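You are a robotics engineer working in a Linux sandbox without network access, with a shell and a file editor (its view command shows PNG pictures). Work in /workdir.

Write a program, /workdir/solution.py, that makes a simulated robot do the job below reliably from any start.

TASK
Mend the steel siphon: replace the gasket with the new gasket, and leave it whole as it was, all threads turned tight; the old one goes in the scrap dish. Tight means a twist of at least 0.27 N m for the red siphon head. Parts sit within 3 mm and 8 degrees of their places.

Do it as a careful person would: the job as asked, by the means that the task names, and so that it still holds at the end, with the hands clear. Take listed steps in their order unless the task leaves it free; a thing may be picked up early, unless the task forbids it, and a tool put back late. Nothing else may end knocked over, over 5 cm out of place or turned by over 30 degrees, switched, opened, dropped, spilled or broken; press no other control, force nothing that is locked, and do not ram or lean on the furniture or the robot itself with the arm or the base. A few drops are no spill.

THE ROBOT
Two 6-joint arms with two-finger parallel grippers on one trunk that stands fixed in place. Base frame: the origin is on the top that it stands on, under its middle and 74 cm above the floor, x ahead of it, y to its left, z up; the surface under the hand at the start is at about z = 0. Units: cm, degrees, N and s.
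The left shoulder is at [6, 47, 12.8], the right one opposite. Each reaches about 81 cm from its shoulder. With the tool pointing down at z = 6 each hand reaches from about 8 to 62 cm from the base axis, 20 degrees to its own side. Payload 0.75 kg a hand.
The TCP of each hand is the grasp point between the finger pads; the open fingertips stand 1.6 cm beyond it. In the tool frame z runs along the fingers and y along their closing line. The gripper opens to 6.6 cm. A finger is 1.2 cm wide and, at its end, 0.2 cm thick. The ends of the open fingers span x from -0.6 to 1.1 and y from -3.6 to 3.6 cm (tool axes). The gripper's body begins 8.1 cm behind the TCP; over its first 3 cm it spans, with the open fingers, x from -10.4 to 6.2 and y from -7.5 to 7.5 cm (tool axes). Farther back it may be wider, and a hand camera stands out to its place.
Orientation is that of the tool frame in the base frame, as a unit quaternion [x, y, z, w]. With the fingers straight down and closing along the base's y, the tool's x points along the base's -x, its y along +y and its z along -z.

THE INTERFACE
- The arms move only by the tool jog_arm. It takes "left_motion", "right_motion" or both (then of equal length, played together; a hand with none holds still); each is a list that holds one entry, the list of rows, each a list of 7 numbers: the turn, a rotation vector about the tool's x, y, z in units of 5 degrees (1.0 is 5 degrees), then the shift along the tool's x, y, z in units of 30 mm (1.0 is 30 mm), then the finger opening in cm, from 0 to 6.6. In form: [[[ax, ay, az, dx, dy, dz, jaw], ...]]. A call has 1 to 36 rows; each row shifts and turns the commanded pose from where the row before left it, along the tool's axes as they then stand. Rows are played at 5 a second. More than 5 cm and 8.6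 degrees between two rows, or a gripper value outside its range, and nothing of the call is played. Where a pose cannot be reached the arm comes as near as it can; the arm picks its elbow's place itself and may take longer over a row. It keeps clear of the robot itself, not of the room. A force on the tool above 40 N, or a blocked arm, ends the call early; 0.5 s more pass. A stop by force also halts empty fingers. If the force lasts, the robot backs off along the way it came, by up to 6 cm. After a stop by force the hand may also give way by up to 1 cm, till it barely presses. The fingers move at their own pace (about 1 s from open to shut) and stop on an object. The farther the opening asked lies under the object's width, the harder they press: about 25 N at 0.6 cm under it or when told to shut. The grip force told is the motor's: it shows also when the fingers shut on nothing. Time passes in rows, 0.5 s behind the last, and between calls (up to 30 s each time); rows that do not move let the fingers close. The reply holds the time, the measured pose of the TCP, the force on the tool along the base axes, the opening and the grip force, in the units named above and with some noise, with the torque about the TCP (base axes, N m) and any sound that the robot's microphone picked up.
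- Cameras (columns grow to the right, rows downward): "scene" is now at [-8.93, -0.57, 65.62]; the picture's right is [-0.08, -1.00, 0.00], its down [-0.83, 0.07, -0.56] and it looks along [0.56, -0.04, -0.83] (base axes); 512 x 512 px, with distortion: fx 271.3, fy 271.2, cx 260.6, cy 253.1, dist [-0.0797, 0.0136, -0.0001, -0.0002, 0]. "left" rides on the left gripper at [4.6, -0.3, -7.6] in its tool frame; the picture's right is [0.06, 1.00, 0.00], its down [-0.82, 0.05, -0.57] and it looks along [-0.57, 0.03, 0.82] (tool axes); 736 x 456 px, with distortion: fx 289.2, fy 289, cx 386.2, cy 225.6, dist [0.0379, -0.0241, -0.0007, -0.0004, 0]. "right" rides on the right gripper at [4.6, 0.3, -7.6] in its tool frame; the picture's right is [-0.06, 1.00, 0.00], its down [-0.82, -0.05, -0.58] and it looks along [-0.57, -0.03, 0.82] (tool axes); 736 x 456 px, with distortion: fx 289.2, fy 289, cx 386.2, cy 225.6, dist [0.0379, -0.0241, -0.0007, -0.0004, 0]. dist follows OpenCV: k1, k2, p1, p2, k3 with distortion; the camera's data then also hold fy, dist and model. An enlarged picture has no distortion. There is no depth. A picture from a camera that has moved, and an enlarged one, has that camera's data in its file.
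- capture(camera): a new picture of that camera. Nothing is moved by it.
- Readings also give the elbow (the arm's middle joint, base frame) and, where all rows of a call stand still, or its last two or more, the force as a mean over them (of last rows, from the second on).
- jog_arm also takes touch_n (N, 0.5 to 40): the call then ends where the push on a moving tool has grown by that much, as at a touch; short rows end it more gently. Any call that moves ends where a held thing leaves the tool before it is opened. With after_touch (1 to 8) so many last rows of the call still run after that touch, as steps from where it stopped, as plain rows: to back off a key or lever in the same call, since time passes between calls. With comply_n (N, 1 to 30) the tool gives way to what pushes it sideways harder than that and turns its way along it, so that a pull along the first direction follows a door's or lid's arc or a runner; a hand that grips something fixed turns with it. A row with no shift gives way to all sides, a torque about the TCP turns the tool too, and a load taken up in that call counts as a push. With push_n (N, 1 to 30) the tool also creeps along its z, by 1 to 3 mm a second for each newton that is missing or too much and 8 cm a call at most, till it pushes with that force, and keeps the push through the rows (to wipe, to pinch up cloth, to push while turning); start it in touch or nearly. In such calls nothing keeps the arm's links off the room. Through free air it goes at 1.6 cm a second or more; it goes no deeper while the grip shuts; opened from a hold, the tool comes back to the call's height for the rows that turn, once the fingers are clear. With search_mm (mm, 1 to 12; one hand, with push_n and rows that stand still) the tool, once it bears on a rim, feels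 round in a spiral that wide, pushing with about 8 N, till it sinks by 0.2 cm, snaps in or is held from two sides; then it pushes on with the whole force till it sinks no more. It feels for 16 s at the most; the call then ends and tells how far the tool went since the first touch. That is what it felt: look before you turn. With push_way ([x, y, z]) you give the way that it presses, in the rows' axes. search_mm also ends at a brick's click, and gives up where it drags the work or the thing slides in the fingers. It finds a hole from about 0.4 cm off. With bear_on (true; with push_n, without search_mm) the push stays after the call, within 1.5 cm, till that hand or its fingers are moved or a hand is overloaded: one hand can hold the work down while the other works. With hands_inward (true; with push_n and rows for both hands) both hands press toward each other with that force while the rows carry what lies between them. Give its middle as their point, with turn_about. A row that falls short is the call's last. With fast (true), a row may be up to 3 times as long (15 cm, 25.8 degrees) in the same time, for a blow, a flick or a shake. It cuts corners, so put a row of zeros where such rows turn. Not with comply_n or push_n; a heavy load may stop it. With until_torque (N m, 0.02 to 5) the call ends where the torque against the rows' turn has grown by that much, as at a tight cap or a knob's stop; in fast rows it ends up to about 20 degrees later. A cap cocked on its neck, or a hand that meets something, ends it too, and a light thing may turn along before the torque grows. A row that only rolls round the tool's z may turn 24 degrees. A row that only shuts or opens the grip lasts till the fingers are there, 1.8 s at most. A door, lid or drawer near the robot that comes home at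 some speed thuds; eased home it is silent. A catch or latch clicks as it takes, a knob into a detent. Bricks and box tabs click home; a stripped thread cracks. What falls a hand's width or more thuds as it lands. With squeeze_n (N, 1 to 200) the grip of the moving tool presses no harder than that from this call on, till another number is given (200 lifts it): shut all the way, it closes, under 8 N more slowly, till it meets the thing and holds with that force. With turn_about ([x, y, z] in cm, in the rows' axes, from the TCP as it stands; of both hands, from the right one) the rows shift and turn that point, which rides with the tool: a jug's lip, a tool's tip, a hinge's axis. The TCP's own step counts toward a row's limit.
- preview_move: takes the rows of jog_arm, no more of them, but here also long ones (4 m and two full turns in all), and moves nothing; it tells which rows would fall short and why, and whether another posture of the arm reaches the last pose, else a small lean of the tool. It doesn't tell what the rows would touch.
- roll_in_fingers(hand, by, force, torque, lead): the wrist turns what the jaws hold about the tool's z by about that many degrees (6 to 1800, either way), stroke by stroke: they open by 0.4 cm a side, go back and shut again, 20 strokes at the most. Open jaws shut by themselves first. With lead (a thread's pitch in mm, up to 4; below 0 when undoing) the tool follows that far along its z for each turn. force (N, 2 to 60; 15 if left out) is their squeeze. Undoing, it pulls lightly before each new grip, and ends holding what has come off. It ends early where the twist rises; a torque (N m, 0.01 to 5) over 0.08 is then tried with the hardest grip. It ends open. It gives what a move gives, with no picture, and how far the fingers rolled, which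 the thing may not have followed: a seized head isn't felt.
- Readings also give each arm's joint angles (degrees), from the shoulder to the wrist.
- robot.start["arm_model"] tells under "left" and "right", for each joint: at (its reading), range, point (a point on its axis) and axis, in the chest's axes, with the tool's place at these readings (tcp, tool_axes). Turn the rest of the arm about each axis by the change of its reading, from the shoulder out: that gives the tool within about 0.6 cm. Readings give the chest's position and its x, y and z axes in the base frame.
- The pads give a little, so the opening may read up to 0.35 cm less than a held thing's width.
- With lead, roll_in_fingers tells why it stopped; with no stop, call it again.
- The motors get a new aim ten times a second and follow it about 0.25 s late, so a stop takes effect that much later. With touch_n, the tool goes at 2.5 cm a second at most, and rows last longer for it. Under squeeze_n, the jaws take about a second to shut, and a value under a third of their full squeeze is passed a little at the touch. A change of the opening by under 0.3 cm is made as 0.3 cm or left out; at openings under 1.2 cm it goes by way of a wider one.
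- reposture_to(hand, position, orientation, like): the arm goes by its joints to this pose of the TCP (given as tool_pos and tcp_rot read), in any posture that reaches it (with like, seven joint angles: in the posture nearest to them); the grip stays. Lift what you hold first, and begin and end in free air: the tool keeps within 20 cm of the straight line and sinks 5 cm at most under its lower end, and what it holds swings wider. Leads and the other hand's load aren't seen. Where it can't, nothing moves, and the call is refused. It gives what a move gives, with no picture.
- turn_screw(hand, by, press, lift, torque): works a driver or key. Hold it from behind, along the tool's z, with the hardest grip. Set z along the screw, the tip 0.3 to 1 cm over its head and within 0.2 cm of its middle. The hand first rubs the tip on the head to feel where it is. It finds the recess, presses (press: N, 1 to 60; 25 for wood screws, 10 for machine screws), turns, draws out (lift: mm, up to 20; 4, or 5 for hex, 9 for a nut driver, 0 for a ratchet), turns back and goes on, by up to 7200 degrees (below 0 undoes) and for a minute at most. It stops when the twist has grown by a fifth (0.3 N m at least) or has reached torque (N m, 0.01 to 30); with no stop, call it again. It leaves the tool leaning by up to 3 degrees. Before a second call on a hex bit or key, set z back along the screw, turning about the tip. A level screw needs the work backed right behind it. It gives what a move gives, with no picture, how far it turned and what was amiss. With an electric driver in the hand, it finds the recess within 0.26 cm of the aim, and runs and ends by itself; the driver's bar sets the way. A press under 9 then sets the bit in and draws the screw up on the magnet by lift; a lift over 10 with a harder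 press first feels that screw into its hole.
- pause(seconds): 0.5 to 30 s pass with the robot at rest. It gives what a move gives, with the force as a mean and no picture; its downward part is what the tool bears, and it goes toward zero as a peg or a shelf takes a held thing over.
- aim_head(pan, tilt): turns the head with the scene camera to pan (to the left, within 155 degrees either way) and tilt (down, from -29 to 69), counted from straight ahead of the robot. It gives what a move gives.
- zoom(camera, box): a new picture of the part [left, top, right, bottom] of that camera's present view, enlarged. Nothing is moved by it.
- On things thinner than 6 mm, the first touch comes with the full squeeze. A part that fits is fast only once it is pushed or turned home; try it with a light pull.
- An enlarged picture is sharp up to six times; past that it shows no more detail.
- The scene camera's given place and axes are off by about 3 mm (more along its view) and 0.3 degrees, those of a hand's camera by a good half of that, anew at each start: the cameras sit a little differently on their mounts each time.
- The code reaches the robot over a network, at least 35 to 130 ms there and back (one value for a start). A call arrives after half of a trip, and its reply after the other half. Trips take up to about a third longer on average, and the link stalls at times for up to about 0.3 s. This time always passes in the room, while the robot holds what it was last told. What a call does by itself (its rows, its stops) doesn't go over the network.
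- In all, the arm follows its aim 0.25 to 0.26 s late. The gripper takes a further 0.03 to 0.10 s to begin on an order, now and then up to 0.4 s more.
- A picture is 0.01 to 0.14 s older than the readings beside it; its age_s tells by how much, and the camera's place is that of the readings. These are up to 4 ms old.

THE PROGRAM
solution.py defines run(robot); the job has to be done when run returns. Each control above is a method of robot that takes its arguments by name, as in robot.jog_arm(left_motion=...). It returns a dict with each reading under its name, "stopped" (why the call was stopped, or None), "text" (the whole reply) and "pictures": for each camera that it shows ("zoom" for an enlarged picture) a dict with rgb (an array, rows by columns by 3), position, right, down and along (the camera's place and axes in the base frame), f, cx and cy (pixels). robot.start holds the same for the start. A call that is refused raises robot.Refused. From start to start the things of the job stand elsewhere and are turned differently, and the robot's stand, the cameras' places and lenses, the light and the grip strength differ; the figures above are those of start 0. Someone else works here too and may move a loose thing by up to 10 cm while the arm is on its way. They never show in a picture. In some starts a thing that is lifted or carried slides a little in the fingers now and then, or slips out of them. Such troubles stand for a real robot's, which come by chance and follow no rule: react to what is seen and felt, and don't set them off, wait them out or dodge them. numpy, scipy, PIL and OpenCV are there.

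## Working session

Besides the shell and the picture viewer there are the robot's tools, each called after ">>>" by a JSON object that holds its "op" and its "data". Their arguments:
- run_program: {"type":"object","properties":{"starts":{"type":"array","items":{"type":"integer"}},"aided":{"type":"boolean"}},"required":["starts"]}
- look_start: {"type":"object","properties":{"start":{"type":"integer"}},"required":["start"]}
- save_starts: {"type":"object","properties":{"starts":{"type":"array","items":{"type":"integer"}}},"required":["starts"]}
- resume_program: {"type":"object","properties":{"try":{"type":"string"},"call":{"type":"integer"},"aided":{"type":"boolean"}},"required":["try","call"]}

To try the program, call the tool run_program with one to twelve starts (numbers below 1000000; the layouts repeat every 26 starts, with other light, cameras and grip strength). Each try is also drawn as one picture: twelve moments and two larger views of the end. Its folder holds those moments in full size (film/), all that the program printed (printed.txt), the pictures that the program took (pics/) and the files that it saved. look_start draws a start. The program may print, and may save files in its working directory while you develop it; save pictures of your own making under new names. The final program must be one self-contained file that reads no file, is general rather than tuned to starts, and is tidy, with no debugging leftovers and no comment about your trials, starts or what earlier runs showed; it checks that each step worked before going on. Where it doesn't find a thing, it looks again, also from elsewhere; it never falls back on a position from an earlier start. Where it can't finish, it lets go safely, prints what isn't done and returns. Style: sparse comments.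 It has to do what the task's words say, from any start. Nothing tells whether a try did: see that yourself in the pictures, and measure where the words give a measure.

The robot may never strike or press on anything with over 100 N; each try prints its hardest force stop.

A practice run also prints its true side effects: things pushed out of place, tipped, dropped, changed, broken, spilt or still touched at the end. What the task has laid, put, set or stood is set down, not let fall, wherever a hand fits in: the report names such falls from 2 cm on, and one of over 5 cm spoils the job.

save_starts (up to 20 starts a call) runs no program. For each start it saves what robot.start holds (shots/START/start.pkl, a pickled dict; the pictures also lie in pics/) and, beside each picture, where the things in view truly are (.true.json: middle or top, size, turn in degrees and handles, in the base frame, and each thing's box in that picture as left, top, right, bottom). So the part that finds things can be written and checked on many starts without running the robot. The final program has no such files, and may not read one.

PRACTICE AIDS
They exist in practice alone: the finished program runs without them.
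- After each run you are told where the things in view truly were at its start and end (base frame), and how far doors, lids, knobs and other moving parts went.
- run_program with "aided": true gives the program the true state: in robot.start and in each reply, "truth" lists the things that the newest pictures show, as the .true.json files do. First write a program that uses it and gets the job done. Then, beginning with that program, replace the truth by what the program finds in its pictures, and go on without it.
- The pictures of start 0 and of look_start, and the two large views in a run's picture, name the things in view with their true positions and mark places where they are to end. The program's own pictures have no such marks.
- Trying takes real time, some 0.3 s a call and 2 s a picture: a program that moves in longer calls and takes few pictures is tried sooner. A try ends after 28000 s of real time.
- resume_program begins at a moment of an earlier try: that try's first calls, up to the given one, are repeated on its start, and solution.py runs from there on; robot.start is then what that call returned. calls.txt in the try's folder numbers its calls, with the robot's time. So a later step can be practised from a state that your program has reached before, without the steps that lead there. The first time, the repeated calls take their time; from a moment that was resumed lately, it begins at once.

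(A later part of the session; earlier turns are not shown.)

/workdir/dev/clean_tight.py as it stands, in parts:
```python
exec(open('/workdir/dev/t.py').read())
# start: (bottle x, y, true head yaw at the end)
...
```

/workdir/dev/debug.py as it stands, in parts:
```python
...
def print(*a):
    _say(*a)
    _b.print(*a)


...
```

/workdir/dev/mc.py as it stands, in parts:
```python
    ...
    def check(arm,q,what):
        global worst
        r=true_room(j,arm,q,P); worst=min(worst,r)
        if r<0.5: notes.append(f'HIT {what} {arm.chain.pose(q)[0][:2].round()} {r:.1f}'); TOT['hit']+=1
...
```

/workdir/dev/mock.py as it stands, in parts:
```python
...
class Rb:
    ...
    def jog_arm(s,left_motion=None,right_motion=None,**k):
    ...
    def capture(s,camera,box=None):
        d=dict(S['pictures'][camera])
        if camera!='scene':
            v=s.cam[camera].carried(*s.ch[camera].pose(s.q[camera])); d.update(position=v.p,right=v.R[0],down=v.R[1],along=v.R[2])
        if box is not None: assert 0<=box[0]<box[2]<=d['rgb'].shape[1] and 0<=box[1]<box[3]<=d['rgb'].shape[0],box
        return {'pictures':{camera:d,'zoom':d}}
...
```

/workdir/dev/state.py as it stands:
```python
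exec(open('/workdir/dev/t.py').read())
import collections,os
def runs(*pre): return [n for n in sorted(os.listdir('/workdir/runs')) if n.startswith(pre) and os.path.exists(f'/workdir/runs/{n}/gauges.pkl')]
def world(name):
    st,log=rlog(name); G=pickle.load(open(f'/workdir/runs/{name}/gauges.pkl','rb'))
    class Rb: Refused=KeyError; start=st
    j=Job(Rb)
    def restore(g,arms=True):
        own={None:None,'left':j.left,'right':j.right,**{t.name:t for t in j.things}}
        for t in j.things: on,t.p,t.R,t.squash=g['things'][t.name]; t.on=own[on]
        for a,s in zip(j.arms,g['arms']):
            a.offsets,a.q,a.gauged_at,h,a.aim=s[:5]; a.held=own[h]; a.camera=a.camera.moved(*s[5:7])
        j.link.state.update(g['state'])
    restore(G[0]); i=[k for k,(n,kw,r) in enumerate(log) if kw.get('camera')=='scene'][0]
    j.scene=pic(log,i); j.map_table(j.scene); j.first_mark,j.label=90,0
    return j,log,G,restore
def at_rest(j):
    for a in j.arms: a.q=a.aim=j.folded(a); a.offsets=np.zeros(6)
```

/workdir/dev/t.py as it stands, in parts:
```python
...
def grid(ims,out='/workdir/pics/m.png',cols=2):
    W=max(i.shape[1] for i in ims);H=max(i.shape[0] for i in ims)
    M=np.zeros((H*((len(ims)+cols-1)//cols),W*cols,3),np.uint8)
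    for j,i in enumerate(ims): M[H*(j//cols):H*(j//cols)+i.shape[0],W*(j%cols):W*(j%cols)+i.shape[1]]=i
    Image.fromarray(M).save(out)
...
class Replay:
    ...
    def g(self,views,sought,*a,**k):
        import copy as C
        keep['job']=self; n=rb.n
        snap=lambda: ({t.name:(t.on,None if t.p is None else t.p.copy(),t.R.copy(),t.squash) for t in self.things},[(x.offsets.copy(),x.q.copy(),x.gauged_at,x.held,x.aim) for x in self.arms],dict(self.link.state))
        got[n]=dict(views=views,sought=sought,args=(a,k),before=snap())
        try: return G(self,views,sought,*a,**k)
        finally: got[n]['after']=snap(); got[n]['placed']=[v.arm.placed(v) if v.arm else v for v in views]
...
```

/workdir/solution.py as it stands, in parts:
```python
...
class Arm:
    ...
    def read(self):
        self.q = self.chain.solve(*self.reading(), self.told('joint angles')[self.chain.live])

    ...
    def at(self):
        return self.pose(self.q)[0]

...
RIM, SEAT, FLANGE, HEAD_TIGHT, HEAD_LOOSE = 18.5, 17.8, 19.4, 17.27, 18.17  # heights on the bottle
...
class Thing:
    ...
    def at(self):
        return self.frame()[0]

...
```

View /workdir/pics/m.png

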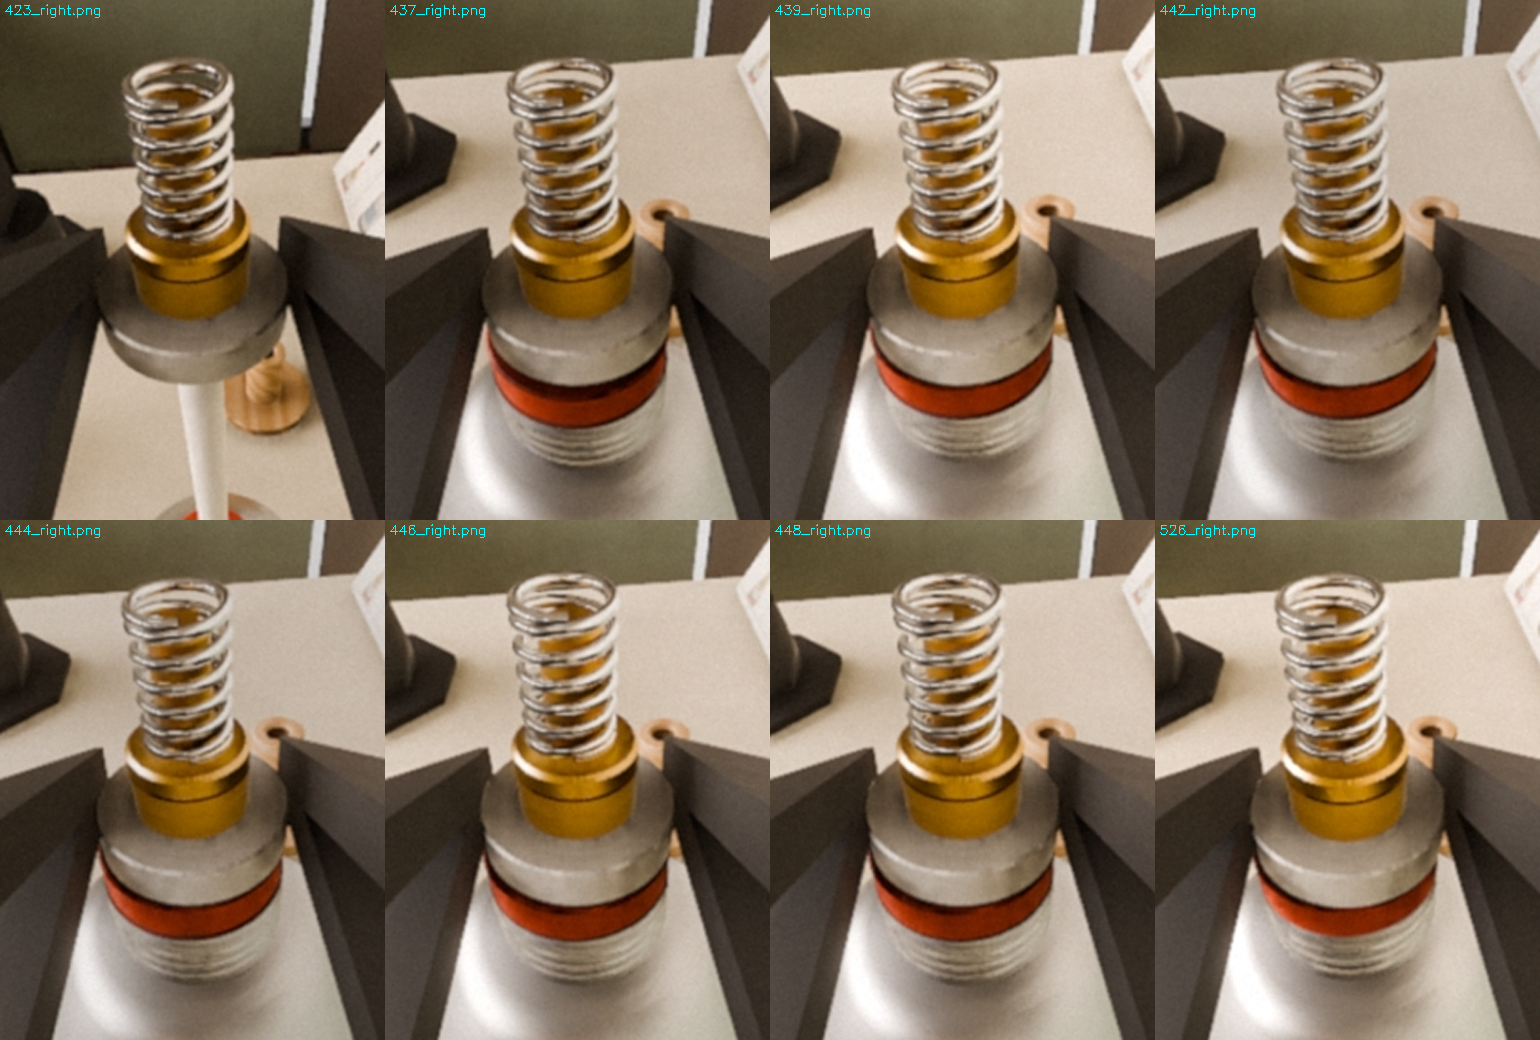

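```bash
cd /workdir; cat > dev/probe3.py <<'EOF'
import numpy as np
from scipy.spatial.transform import Rotation
MODE = 'press'


def run(robot):
    S = dict(robot.start)
    R = Rotation.from_quat(S['right_tcp_rot']).as_matrix()
    rng = np.random.default_rng()

    def brass():
        im = robot.capture(camera='right')['pictures']['right']['rgb'].astype(int)[40:230, 330:440]
        m = (im[..., 0] > 1.12 * im[..., 1]) & (im[..., 1] > 2.2 * im[..., 2]) & (im[..., 1] > 0.5 * im[..., 0]) & (im[..., 0] > 50)
        return int(m.sum()), np.argwhere(m).mean(0).round(1).tolist() if m.any() else None

    def move(d, n=1, jaw=0.0):
        r = robot.jog_arm(right_motion=[[[0, 0, 0, *map(float, np.array(d, float) @ R / 3 / n), jaw]] * n])
        return f"{r['right_tool_pos'][2]}/{r['right_ft_force'][2]}/{r['right_finger_gap']}"

    print(brass())
    if MODE == 'press':
        side = rng.normal(0, 0.015, 2)
        print([move([*side, -0.2]) for k in range(4)], move([0, 0, 0.55]), brass())
    else:
        up = rng.uniform(0, 1.3)
        print(round(up, 2), move([0, 0, up], 3))
    print(move([0, 0, 0], 2, 6.6), brass())
EOF
cp dev/probe3.py solution.py; sed -n 1,135p src/b_vis.py
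```

```text
# Weights of red, green and blue that make each material bright; at a border the earlier material is sought.
TINTS = {'brass': (0.5, 2.0, -2.5), 'white': (0, 0, 2.0), 'red': (1.5, -1.5, 0), 'black': (-0.5, -0.5, -0.5),
         'hole': (-0.7, -0.7, -0.7), 'wood': (2.5, 0, -2.5), 'blue': (-1.5, 0, 1.5), 'grey': (-0.6, -0.6, -0.6),
         'light': (0.33, 0.34, 0.33)}


def square(size):
    return np.ones((size, size), np.uint8)


class View:
    """A picture with its camera; the rows of R are right, down and along."""

    def __init__(self, picture):
        self.rgb = np.asarray(picture['rgb'])[..., :3]
        self.p = np.array(picture['position'], float)
        self.R = Rotation.from_matrix(np.array([picture[k] for k in ('right', 'down', 'along')], float)).as_matrix()
        self.f = np.array([picture['f'], picture.get('fy', picture['f'])], float)
        self.c = np.array([picture['cx'], picture['cy']], float) - 0.5
        self.dist = np.array(picture.get('dist', np.zeros(5)), float)
        self.size = np.array(self.rgb.shape[1::-1])
        self.smooth = cv2.GaussianBlur(self.rgb.astype(np.float32), (0, 0), 0.8)
        few = self.smooth[::4, ::4].reshape(-1, 3)
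        self.level = max(float(np.percentile(few.max(1), 85)), 40.0)
        self.table = np.median(few[few.max(1) > 0.7 * few.max(1).mean()], axis=0) + 1
        self.channels, self.arm, self.q, self.cover = {}, None, None, None

    def moved(self, p, R):
        view = copy(self)
        view.p, view.R = p, R
        return view

    def shifted(self, x):
        return self.moved(self.p + x[:3], self.R @ turn(x[3:6]).T)

    def seen_from(self, p, R):
        return self.moved((self.p - p) @ R, self.R @ R)

    def carried(self, p, R):
        return self.moved(p + R @ self.p, self.R @ R.T)

    def project(self, points):
        c = (np.asarray(points, float) - self.p) @ self.R.T
        z = np.maximum(c[..., 2], 1e-3)
        x, y = c[..., 0] / z, c[..., 1] / z
        k1, k2, p1, p2, k3 = self.dist
        r2 = np.minimum(x * x + y * y, 3.0)
        g = 1 + r2 * (k1 + r2 * (k2 + r2 * k3))
        u = x * g + 2 * p1 * x * y + p2 * (r2 + 2 * x * x)
        v = y * g + p1 * (r2 + 2 * y * y) + 2 * p2 * x * y
        return np.stack([u, v], -1) * self.f + self.c

    def rays(self, uv):
        K = np.array([[self.f[0], 0, self.c[0]], [0, self.f[1], self.c[1]], [0, 0, 1]])
        flat = cv2.undistortPoints(np.asarray(uv, float).reshape(-1, 1, 2), K, self.dist).reshape(-1, 2)
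        d = np.column_stack([flat, np.ones(len(flat))]) @ self.R
        return d / np.linalg.norm(d, axis=1, keepdims=True)

    def box(self, point, radius):
        """The part of the picture to enlarge for a look at what lies within `radius` of a point."""
        half = self.size * np.clip(radius * self.f[1] / norm(point - self.p) / self.size[1], 1 / 12, 0.5)
        middle = np.clip(self.project(point), half, self.size - half)
        return [int(round(c)) for c in (*(middle - half), *(middle + half))]

    def channel(self, stuff):
        if stuff not in self.channels:
            self.channels[stuff] = self.smooth @ np.array(TINTS[stuff], np.float32) / self.level
        return self.channels[stuff]

    def sample(self, stuff, uv):
        flat = np.asarray(uv, np.float32).reshape(-1, uv.shape[-2], 2)
        values = cv2.remap(self.channel(stuff), flat[..., 0], flat[..., 1], cv2.INTER_LINEAR, borderMode=cv2.BORDER_REPLICATE)
        return values.reshape(uv.shape[:-1])

    def shows(self, uv):
        """Which pixels lie in the picture and are not covered by the camera's own fingers."""
        inside = np.all((uv >= 3) & (uv <= self.size - 4), axis=-1)
        if self.cover and inside.any():
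            inside[inside] = stuff_at(*self.cover, uv[inside])[0] == ''
        return inside

    def mask(self, stuff):
        r, g, b = np.moveaxis(self.smooth / self.table, 2, 0)
        if stuff == 'hole':
            # A grey gasket looks like its own shadow, but for its dark bore.
            ring = cv2.morphologyEx(g, cv2.MORPH_CLOSE, square(int(1.6 * self.f[0] / self.p[2]) | 1))
            return (g < 0.66 * ring) & (ring > 0.15) & (ring < 0.75)
        return {'red': (g < 0.52 * r) & (r > 0.2),
                'blue': (b > 1.4 * r) & (b > 0.25),
                'wood': (b < 0.78 * r) & (g > 0.6 * r) & (g < 0.93 * r) & (r > 0.35),
                'black': np.maximum(r, b) < 0.33}[stuff]

    def blobs(self, stuff, height, least, most):
        """The middles of the patches of a colour whose area (in square cm) fits a thing at that height."""
        mask = cv2.morphologyEx(self.mask(stuff).astype(np.uint8), cv2.MORPH_CLOSE, square(3))
        if stuff != 'hole':
            mask = cv2.morphologyEx(mask, cv2.MORPH_OPEN, square(3))
        _, _, stats, middles = cv2.connectedComponentsWithStats(mask)
        found = []
        for pixels, d in zip(stats[1:, 4], self.rays(middles)[1:]):
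            far = (height - self.p[2]) / min(d[2], -1e-6)
            if 0 < far < 130 and least < pixels * (d @ self.R[2]) ** 3 * far ** 2 / self.f.prod() < most:
                found.append(self.p + far * d)
        return found


class Lathe:
    """A turned shape: (radius, height, material of the piece that starts there), bottom to top."""

    def __init__(self, *profile):
        self.rz = np.array([p[:2] for p in profile], float)
        self.stuff = [p[2] for p in profile[:-1]]
        self.middle = UP * self.rz[:, 1].mean()

    def points(self, s):
        i = s[:, 0].astype(int)
        r, z = (self.rz[i] + s[:, 1:2] * (self.rz[i + 1] - self.rz[i])).T
        return np.column_stack([r * np.cos(s[:, 2]), r * np.sin(s[:, 2]), z])

    def surface(self):
        return self.points(np.array([(i, t, a) for i, (start, end) in enumerate(zip(self.rz, self.rz[1:]))
                                     for t in np.arange(0, 1, 2 / norm(end - start))
                                     for a in np.arange(0, 6.2, 1.5 / max(start[0], end[0], 1))]))

    def borders(self, eye, step):
        """Places (piece, fraction, angle) on rims and flanks, and a neighbour of each along its line."""
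        places, beside = [], []
        distance, bearing = max(np.hypot(*eye[:2]), 1e-6), np.arctan2(eye[1], eye[0])
        for i, ((r0, z0), (r1, z1)) in enumerate(zip(self.rz, self.rz[1:])):
            if r0 > 0:
                a = np.linspace(0, 2 * np.pi, int(np.clip(2 * np.pi * r0 / step, 16, 90)), endpoint=False)
                places.append(np.column_stack([0 * a + i, 0 * a, a]))
                beside.append(places[-1] + [0, 0, 0.01])
```

>>> {"op": "resume_program", "data": {"try": "053_start175", "call": 392}}

```text
start 175: the program ran to its end; ended at 545 s after 9 calls; force stops 0; side effects: none; picture: runs/056_start175/film.png
truly, at the start (base frame, cm): new gasket middle [21.7, 18.1, 0.8], turned -74.0 degrees; red siphon head middle [30.6, 4.5, 21.1], turned -90.0 degrees; scrap dish top [15.9, -10.8, 0.4], turned -81.0 degrees; tube stand middle [35.6, 25.0, 3.8], turned -90.0 degrees; steel siphon bottle middle [30.6, 5.0, 9.3], turned -90.0 degrees
truly, at the end (base frame, cm): new gasket middle [30.6, 4.7, 18.6], turned 91.0 degrees; white dip tube middle [30.6, 4.8, 12.8], turned -89.0 degrees; brass valve middle [44.3, -17.6, 1.9], turned -52.0 degrees; red siphon head middle [5.6, 17.5, 3.8], turned -91.0 degrees; gasket middle [14.3, 4.3, 0.8], turned -105.0 degrees; scrap dish top [15.9, -10.8, 0.4], turned -81.0 degrees; steel siphon bottle middle [30.5, 4.7, 9.3], turned -91.0 degrees; tube stand middle [35.6, 25.0, 3.8], turned -90.0 degrees; scrap dish middle [15.9, -10.8, 1.3], turned -81.0 degrees; leaflet middle [59.2, 43.4, 13.3], turned -92.0 degrees
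(3732, [125.7, 52.5])
['20.18/3.1/3.48', '20.17/3.8/3.48', '20.17/4.6/3.48', '20.17/5.7/3.48'] 20.09/2.3/3.48 (2623, [138.1, 55.3])
19.98/1.8/6.55 (67, [119.0, 105.7])
```

>>> {"op": "resume_program", "data": {"try": "053_start175", "call": 392}}

```text
start 175: the program ran to its end; ended at 545 s after 9 calls; force stops 0; side effects: none; picture: runs/057_start175/film.png
truly, at the start (base frame, cm): new gasket middle [21.7, 18.1, 0.8], turned -74.0 degrees; red siphon head middle [30.6, 4.5, 21.1], turned -90.0 degrees; scrap dish top [15.9, -10.8, 0.4], turned -81.0 degrees; tube stand middle [35.6, 25.0, 3.8], turned -90.0 degrees; steel siphon bottle middle [30.6, 5.0, 9.3], turned -90.0 degrees
truly, at the end (base frame, cm): new gasket middle [30.5, 4.7, 18.6], turned 92.0 degrees; white dip tube middle [30.6, 4.7, 12.8], turned -87.0 degrees; brass valve middle [30.6, 4.7, 21.9], turned -87.0 degrees; valve spring middle [30.6, 4.7, 22.7], turned -87.0 degrees; red siphon head middle [5.6, 17.5, 3.8], turned -91.0 degrees; gasket middle [14.3, 4.3, 0.8], turned -105.0 degrees; scrap dish top [15.9, -10.8, 0.4], turned -81.0 degrees; steel siphon bottle middle [30.5, 4.7, 9.3], turned -91.0 degrees; tube stand middle [35.6, 25.0, 3.8], turned -90.0 degrees; scrap dish middle [15.9, -10.8, 1.3], turned -81.0 degrees; leaflet middle [59.2, 43.4, 13.3], turned -92.0 degrees
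(3732, [125.7, 52.5])
['20.22/3.1/3.48', '20.17/3.6/3.48', '20.17/5.2/3.48', '20.17/5.7/3.48'] 20.17/2.6/3.48 (3701, [125.9, 52.3])
19.98/0.0/6.59 (3886, [119.4, 49.0])
```

```bash
cd /workdir; cat > /tmp/m.py <<'EOF'
exec(open('/workdir/dev/t.py').read())
F=[f for r in sys.argv[1:] for f in sorted(glob.glob(f'/workdir/runs/{r}_start175/pics/*_right.png')) if int(f.split('/')[-1][:3])>430]
ims=[]
for f in F:
    im=np.array(Image.open(f).convert('RGB'))[20:330,250:520]
    h=440; im=cv2.resize(im,(int(im.shape[1]*h/im.shape[0]),h),interpolation=cv2.INTER_CUBIC); cv2.putText(im,f.split('/')[-3][:4]+f.split('/')[-1],(4,14),0,0.45,(0,255,255),1); ims.append(im)
grid(ims,cols=3)
EOF
python3 /tmp/m.py 056 057; sed -i "s/^MODE = .*/MODE = 'drop'/" solution.py
```

```text
(no output)
```

View /workdir/pics/m.png

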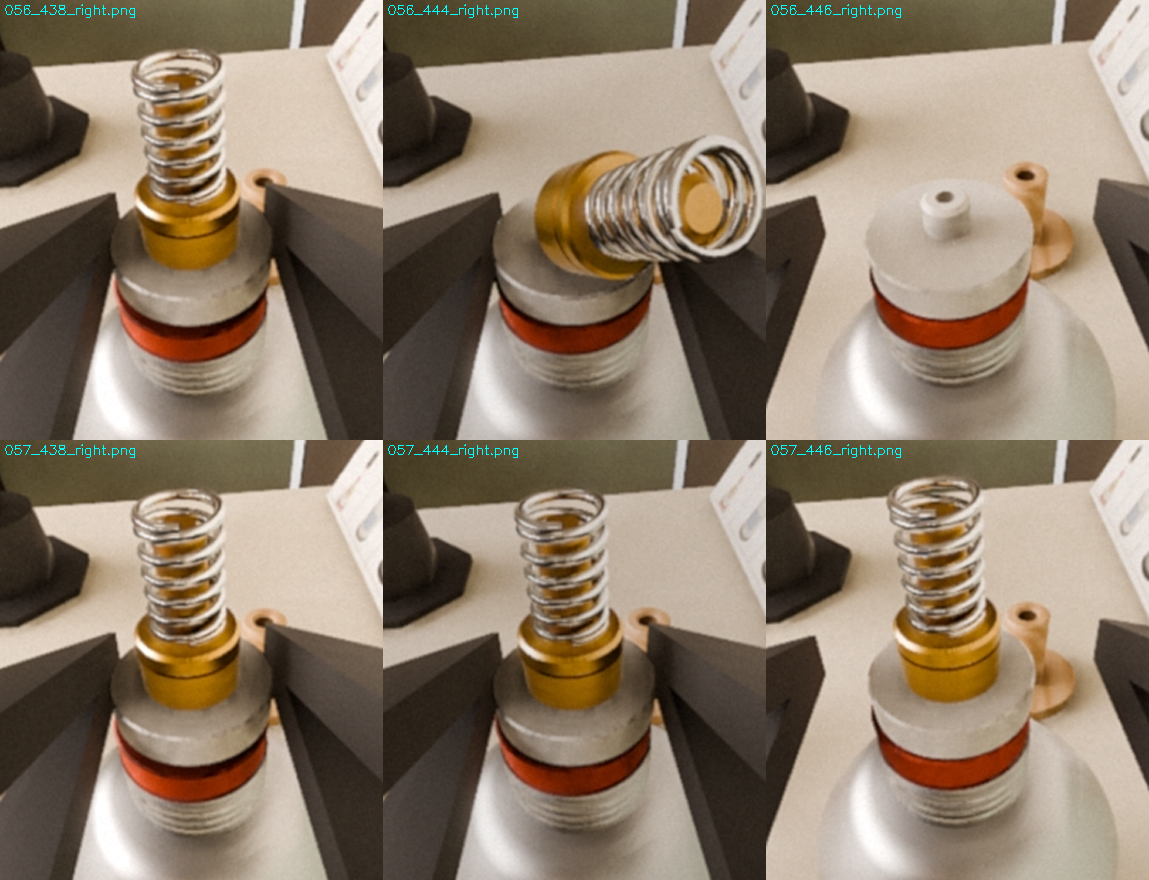

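>>> {"op": "resume_program", "data": {"try": "053_start175", "call": 392}}

```text
start 175: the program ran to its end; ended at 543 s after 4 calls; force stops 0; side effects: none; picture: runs/058_start175/film.png
truly, at the start (base frame, cm): new gasket middle [21.7, 18.1, 0.8], turned -74.0 degrees; red siphon head middle [30.6, 4.5, 21.1], turned -90.0 degrees; scrap dish top [15.9, -10.8, 0.4], turned -81.0 degrees; tube stand middle [35.6, 25.0, 3.8], turned -90.0 degrees; steel siphon bottle middle [30.6, 5.0, 9.3], turned -90.0 degrees
truly, at the end (base frame, cm): new gasket middle [30.5, 4.7, 18.6], turned 92.0 degrees; white dip tube middle [30.5, 4.7, 12.8], turned -87.0 degrees; brass valve middle [30.5, 4.7, 21.9], turned -87.0 degrees; valve spring middle [30.5, 4.6, 22.7], turned -87.0 degrees; red siphon head middle [5.6, 17.5, 3.8], turned -91.0 degrees; gasket middle [14.3, 4.3, 0.8], turned -105.0 degrees; scrap dish top [15.9, -10.8, 0.4], turned -81.0 degrees; steel siphon bottle middle [30.5, 4.7, 9.3], turned -91.0 degrees; tube stand middle [35.6, 25.0, 3.8], turned -90.0 degrees; scrap dish middle [15.9, -10.8, 1.3], turned -81.0 degrees; leaflet middle [59.2, 43.4, 13.3], turned -92.0 degrees
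(3732, [125.7, 52.5])
0.43 20.2/-0.7/3.48
20.12/-0.8/6.59 (3773, [124.2, 48.1])
```

>>> {"op": "resume_program", "data": {"try": "053_start175", "call": 392}}

```text
start 175: the program ran to its end; ended at 542 s after 4 calls; force stops 0; side effects: none; picture: runs/059_start175/film.png
truly, at the start (base frame, cm): new gasket middle [21.7, 18.1, 0.8], turned -74.0 degrees; red siphon head middle [30.6, 4.5, 21.1], turned -90.0 degrees; scrap dish top [15.9, -10.8, 0.4], turned -81.0 degrees; tube stand middle [35.6, 25.0, 3.8], turned -90.0 degrees; steel siphon bottle middle [30.6, 5.0, 9.3], turned -90.0 degrees
truly, at the end (base frame, cm): new gasket middle [30.5, 4.7, 18.6], turned 92.0 degrees; white dip tube middle [30.6, 4.7, 12.8], turned -87.0 degrees; brass valve middle [30.6, 4.7, 21.9], turned -87.0 degrees; valve spring middle [30.6, 4.7, 22.7], turned -87.0 degrees; red siphon head middle [5.6, 17.5, 3.8], turned -91.0 degrees; gasket middle [14.3, 4.3, 0.8], turned -105.0 degrees; scrap dish top [15.9, -10.8, 0.4], turned -81.0 degrees; steel siphon bottle middle [30.5, 4.7, 9.3], turned -91.0 degrees; tube stand middle [35.6, 25.0, 3.8], turned -90.0 degrees; scrap dish middle [15.9, -10.8, 1.3], turned -81.0 degrees; leaflet middle [59.2, 43.4, 13.3], turned -92.0 degrees
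(3732, [125.7, 52.5])
0.17 20.29/0.5/3.48
20.3/2.0/6.59 (3641, [129.7, 49.9])
```

>>> {"op": "resume_program", "data": {"try": "053_start175", "call": 392}}

```text
start 175: the program ran to its end; ended at 542 s after 4 calls; force stops 0; side effects: none; picture: runs/060_start175/film.png
truly, at the start (base frame, cm): new gasket middle [21.7, 18.1, 0.8], turned -74.0 degrees; red siphon head middle [30.6, 4.5, 21.1], turned -90.0 degrees; scrap dish top [15.9, -10.8, 0.4], turned -81.0 degrees; tube stand middle [35.6, 25.0, 3.8], turned -90.0 degrees; steel siphon bottle middle [30.6, 5.0, 9.3], turned -90.0 degrees
truly, at the end (base frame, cm): new gasket middle [30.5, 4.7, 18.6], turned 92.0 degrees; white dip tube middle [30.5, 4.7, 12.8], turned -87.0 degrees; brass valve middle [30.6, 4.7, 21.9], turned -87.0 degrees; valve spring middle [30.6, 4.7, 22.7], turned -87.0 degrees; red siphon head middle [5.6, 17.5, 3.8], turned -91.0 degrees; gasket middle [14.3, 4.3, 0.8], turned -105.0 degrees; scrap dish top [15.9, -10.8, 0.4], turned -81.0 degrees; steel siphon bottle middle [30.5, 4.7, 9.3], turned -91.0 degrees; tube stand middle [35.6, 25.0, 3.8], turned -90.0 degrees; scrap dish middle [15.9, -10.8, 1.3], turned -81.0 degrees; leaflet middle [59.2, 43.4, 13.3], turned -92.0 degrees
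(3732, [125.7, 52.5])
0.49 20.18/-1.4/3.48
20.1/0.2/6.59 (3738, [124.0, 50.5])
```

>>> {"op": "resume_program", "data": {"try": "053_start175", "call": 392}}

```text
start 175: the program ran to its end; ended at 542 s after 4 calls; force stops 0; side effects: none; picture: runs/061_start175/film.png
truly, at the start (base frame, cm): new gasket middle [21.7, 18.1, 0.8], turned -74.0 degrees; red siphon head middle [30.6, 4.5, 21.1], turned -90.0 degrees; scrap dish top [15.9, -10.8, 0.4], turned -81.0 degrees; tube stand middle [35.6, 25.0, 3.8], turned -90.0 degrees; steel siphon bottle middle [30.6, 5.0, 9.3], turned -90.0 degrees
truly, at the end (base frame, cm): new gasket middle [30.5, 4.7, 18.6], turned 91.0 degrees; white dip tube middle [30.6, 4.6, 12.8], turned -89.0 degrees; brass valve middle [26.9, -10.1, 0.9], turned 144.0 degrees; valve spring middle [26.4, -0.8, 0.8], turned -34.0 degrees; red siphon head middle [5.6, 17.5, 3.8], turned -91.0 degrees; gasket middle [14.3, 4.3, 0.8], turned -105.0 degrees; scrap dish top [15.9, -10.8, 0.4], turned -81.0 degrees; steel siphon bottle middle [30.5, 4.7, 9.3], turned -91.0 degrees; tube stand middle [35.6, 25.0, 3.8], turned -90.0 degrees; scrap dish middle [15.9, -10.8, 1.3], turned -81.0 degrees; leaflet middle [59.2, 43.4, 13.3], turned -92.0 degrees
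(3732, [125.7, 52.5])
1.28 20.2/-3.5/3.44
20.24/-2.9/6.59 (30, [101.0, 106.1])
```

```bash
cd /workdir; cat > dev/probe4.py <<'EOF'
import numpy as np
from scipy.spatial.transform import Rotation
MODE = 'hover'


def run(robot):
    S = dict(robot.start)
    R = Rotation.from_quat(S['right_tcp_rot']).as_matrix()
    rng = np.random.default_rng()

    def brass():
        im = robot.capture(camera='right')['pictures']['right']['rgb'].astype(int)[40:260, 330:440]
        m = (im[..., 0] > 1.12 * im[..., 1]) & (im[..., 1] > 2.2 * im[..., 2]) & (im[..., 1] > 0.5 * im[..., 0]) & (im[..., 0] > 50)
        return int(m.sum())

    def move(d, n=1, jaw=0.0, w=(0, 0, 0)):
        S.update(robot.jog_arm(right_motion=[[[*map(float, np.array(w, float) @ R / 5 / n), *map(float, np.array(d, float) @ R / 3 / n), jaw]] * n]))
        return S['right_tool_pos'][2]

    move([0, 0, 0], 2, 6.6)
    for cycle in range(12):
        move([0, 0, 0], 2, 0)
        gap = S['right_finger_gap']
        top = move([0, 0, 3.2], 5)
        side, tilt = np.r_[rng.normal(0, 0.15, 2), 0], np.r_[rng.normal(0, 1.3, 2), rng.normal(0, 3)]
        z = move(side - [0, 0, 1.6], 3, w=tilt)
        down, h = 1.6, rng.uniform(0.5, 1.0)
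        while z > 20.17 + h and down < 4:
            z = move([0, 0, -0.25])
            down += 0.25
        if MODE == 'press':
            move([0, 0, -1.4], 10)
            down += 1.4
        move([0, 0, 0], 2, 6.6)
        b = brass()
        print(f'{gap}/{top:.1f}/{z - 20.17:.2f}/{b}', end=' ')
        if b < 1000:
            return
        z = move(-side + [0, 0, down - 3.2], 2, 6.6, -tilt)
        move([0, 0, np.clip(20.2 - z, -0.5, 0.5)], 1, 6.6)
EOF
cp dev/probe4.py solution.py
```

```text
(no output)
```

>>> {"op": "resume_program", "data": {"try": "053_start175", "call": 392}}

```text
start 175: the program ran to its end; ended at 716 s after 187 calls; force stops 0; side effects: none; picture: runs/062_start175/film.png
truly, at the start (base frame, cm): new gasket middle [21.7, 18.1, 0.8], turned -74.0 degrees; red siphon head middle [30.6, 4.5, 21.1], turned -90.0 degrees; scrap dish top [15.9, -10.8, 0.4], turned -81.0 degrees; tube stand middle [35.6, 25.0, 3.8], turned -90.0 degrees; steel siphon bottle middle [30.6, 5.0, 9.3], turned -90.0 degrees
truly, at the end (base frame, cm): new gasket middle [30.5, 4.7, 18.6], turned 85.0 degrees; white dip tube middle [30.6, 4.7, 12.8], turned -95.0 degrees; brass valve middle [30.7, 4.7, 21.9], turned -95.0 degrees; valve spring middle [30.7, 4.7, 22.7], turned -92.0 degrees; red siphon head middle [5.6, 17.5, 3.8], turned -91.0 degrees; gasket middle [14.3, 4.3, 0.8], turned -105.0 degrees; scrap dish top [15.9, -10.8, 0.4], turned -81.0 degrees; steel siphon bottle middle [30.5, 4.7, 9.3], turned -91.0 degrees; scrap dish middle [15.9, -10.8, 1.3], turned -81.0 degrees; tube stand middle [35.6, 25.0, 3.8], turned -90.0 degrees; leaflet middle [59.2, 43.4, 13.3], turned -92.0 degrees
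3.44/21.5/0.43/3435 3.51/22.2/0.59/3591 3.51/21.9/0.82/4110 3.48/22.2/0.83/3214 3.44/22.2/0.83/3414 3.44/22.0/0.81/3936 3.63/21.8/0.37/3422 3.44/22.5/0.58/3267 3.44/22.4/0.50/3372 3.48/22.2/0.93/3700 3.51/22.4/0.84/3594 3.51/22.0/0.87/3811
```

```bash
cd /workdir; cp dev/final_052.py solution.py; md5sum solution.py; diff -rq src dev/src_052
cat dev/touch.py; export OMP_NUM_THREADS=1; cat > /tmp/s.py <<'EOF'
exec(open('/workdir/dev/state.py').read())
out=[]
for name in runs('043','050','051'):
    j,log,G,restore=world(name)
    idx=[i for i,(n,kw,r) in enumerate(log) if 'right_motion' in kw and kw['right_motion'][0][0][6]==6.6 and i>0 and 'right_motion' in log[i-1][1] and log[i-1][1]['right_motion'][0][0][6]==0]
    i=idx[0]
    k=[k for k,g in enumerate(G) if g['things']['dip tube'][0]=='right'][-1]
    restore(G[k]); tube=(j.tube.p,j.tube.R); restore(G[k+1]); j.tube.on=j.right; j.tube.p,j.tube.R=tube
    j.link.state.update(log[i-2][2]); j.right.read()
    out.append(j.tube.at[2]-FLANGE)
print(np.sort(out).round(2))
EOF
python3 /tmp/s.py
```

```text
cfee0633df7477dc9823583f9313ee93  solution.py
"""believed height of the held thing at the end of each lower(), by replaying the run's own program"""
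exec(open('/workdir/dev/t.py').read())
import io,contextlib
name=sys.argv[1]; d='/workdir/runs/'+name; text=open(d+'/solution.py').read().split('import time as _time')[0]
ns={}; exec(text,ns); st,log=rlog(name); out=[]
class Stop(BaseException): pass
class Rb:
    start=st; Refused=KeyError; n=0
    def __getattr__(s,nm):
        def call(**k):
            if s.n>=len(log) or log[s.n][0]!=nm: raise Stop
            s.n+=1; r=log[s.n-1][2]
            if isinstance(r,str): raise KeyError(r)
            return r
        return call
rb=Rb(); A=ns['Arm']; low,step=A.lower,A.step; tr=[]
def st2(self,*a,**k):
    step(self,*a,**k)
    if self.held: tr.append((self.held.at[2],self.lag()))
def lo(self,*a):
    tr.clear(); tr.append((self.held.at[2],self.lag())); r=low(self,*a)
    out.append(f'{self.held.name[:4]} {self.side[0]} z{tr[-2][0]:.2f} after {tr[-1][0]-tr[-2][0]:+.2f} lags '+' '.join(f'{l*100:.0f}' for z,l in tr[:-1])); return r
A.lower,A.step=lo,st2
with contextlib.suppress(Stop),contextlib.redirect_stdout(io.StringIO()): ns['run'](rb)
for o in out: print(name[1:],o)
[-1.03 -0.22 -0.19 -0.15 -0.12 -0.12 -0.11 -0.07 -0.05 -0.05 -0.03 -0.01  0.04  0.05  0.06  0.07  0.07  0.08  0.09  0.13  0.14  0.15  0.16  0.16  0.19  0.21  0.22  0.22  0.23  0.26  0.28  0.29  0.3
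  0.35  0.46  2.83]
```

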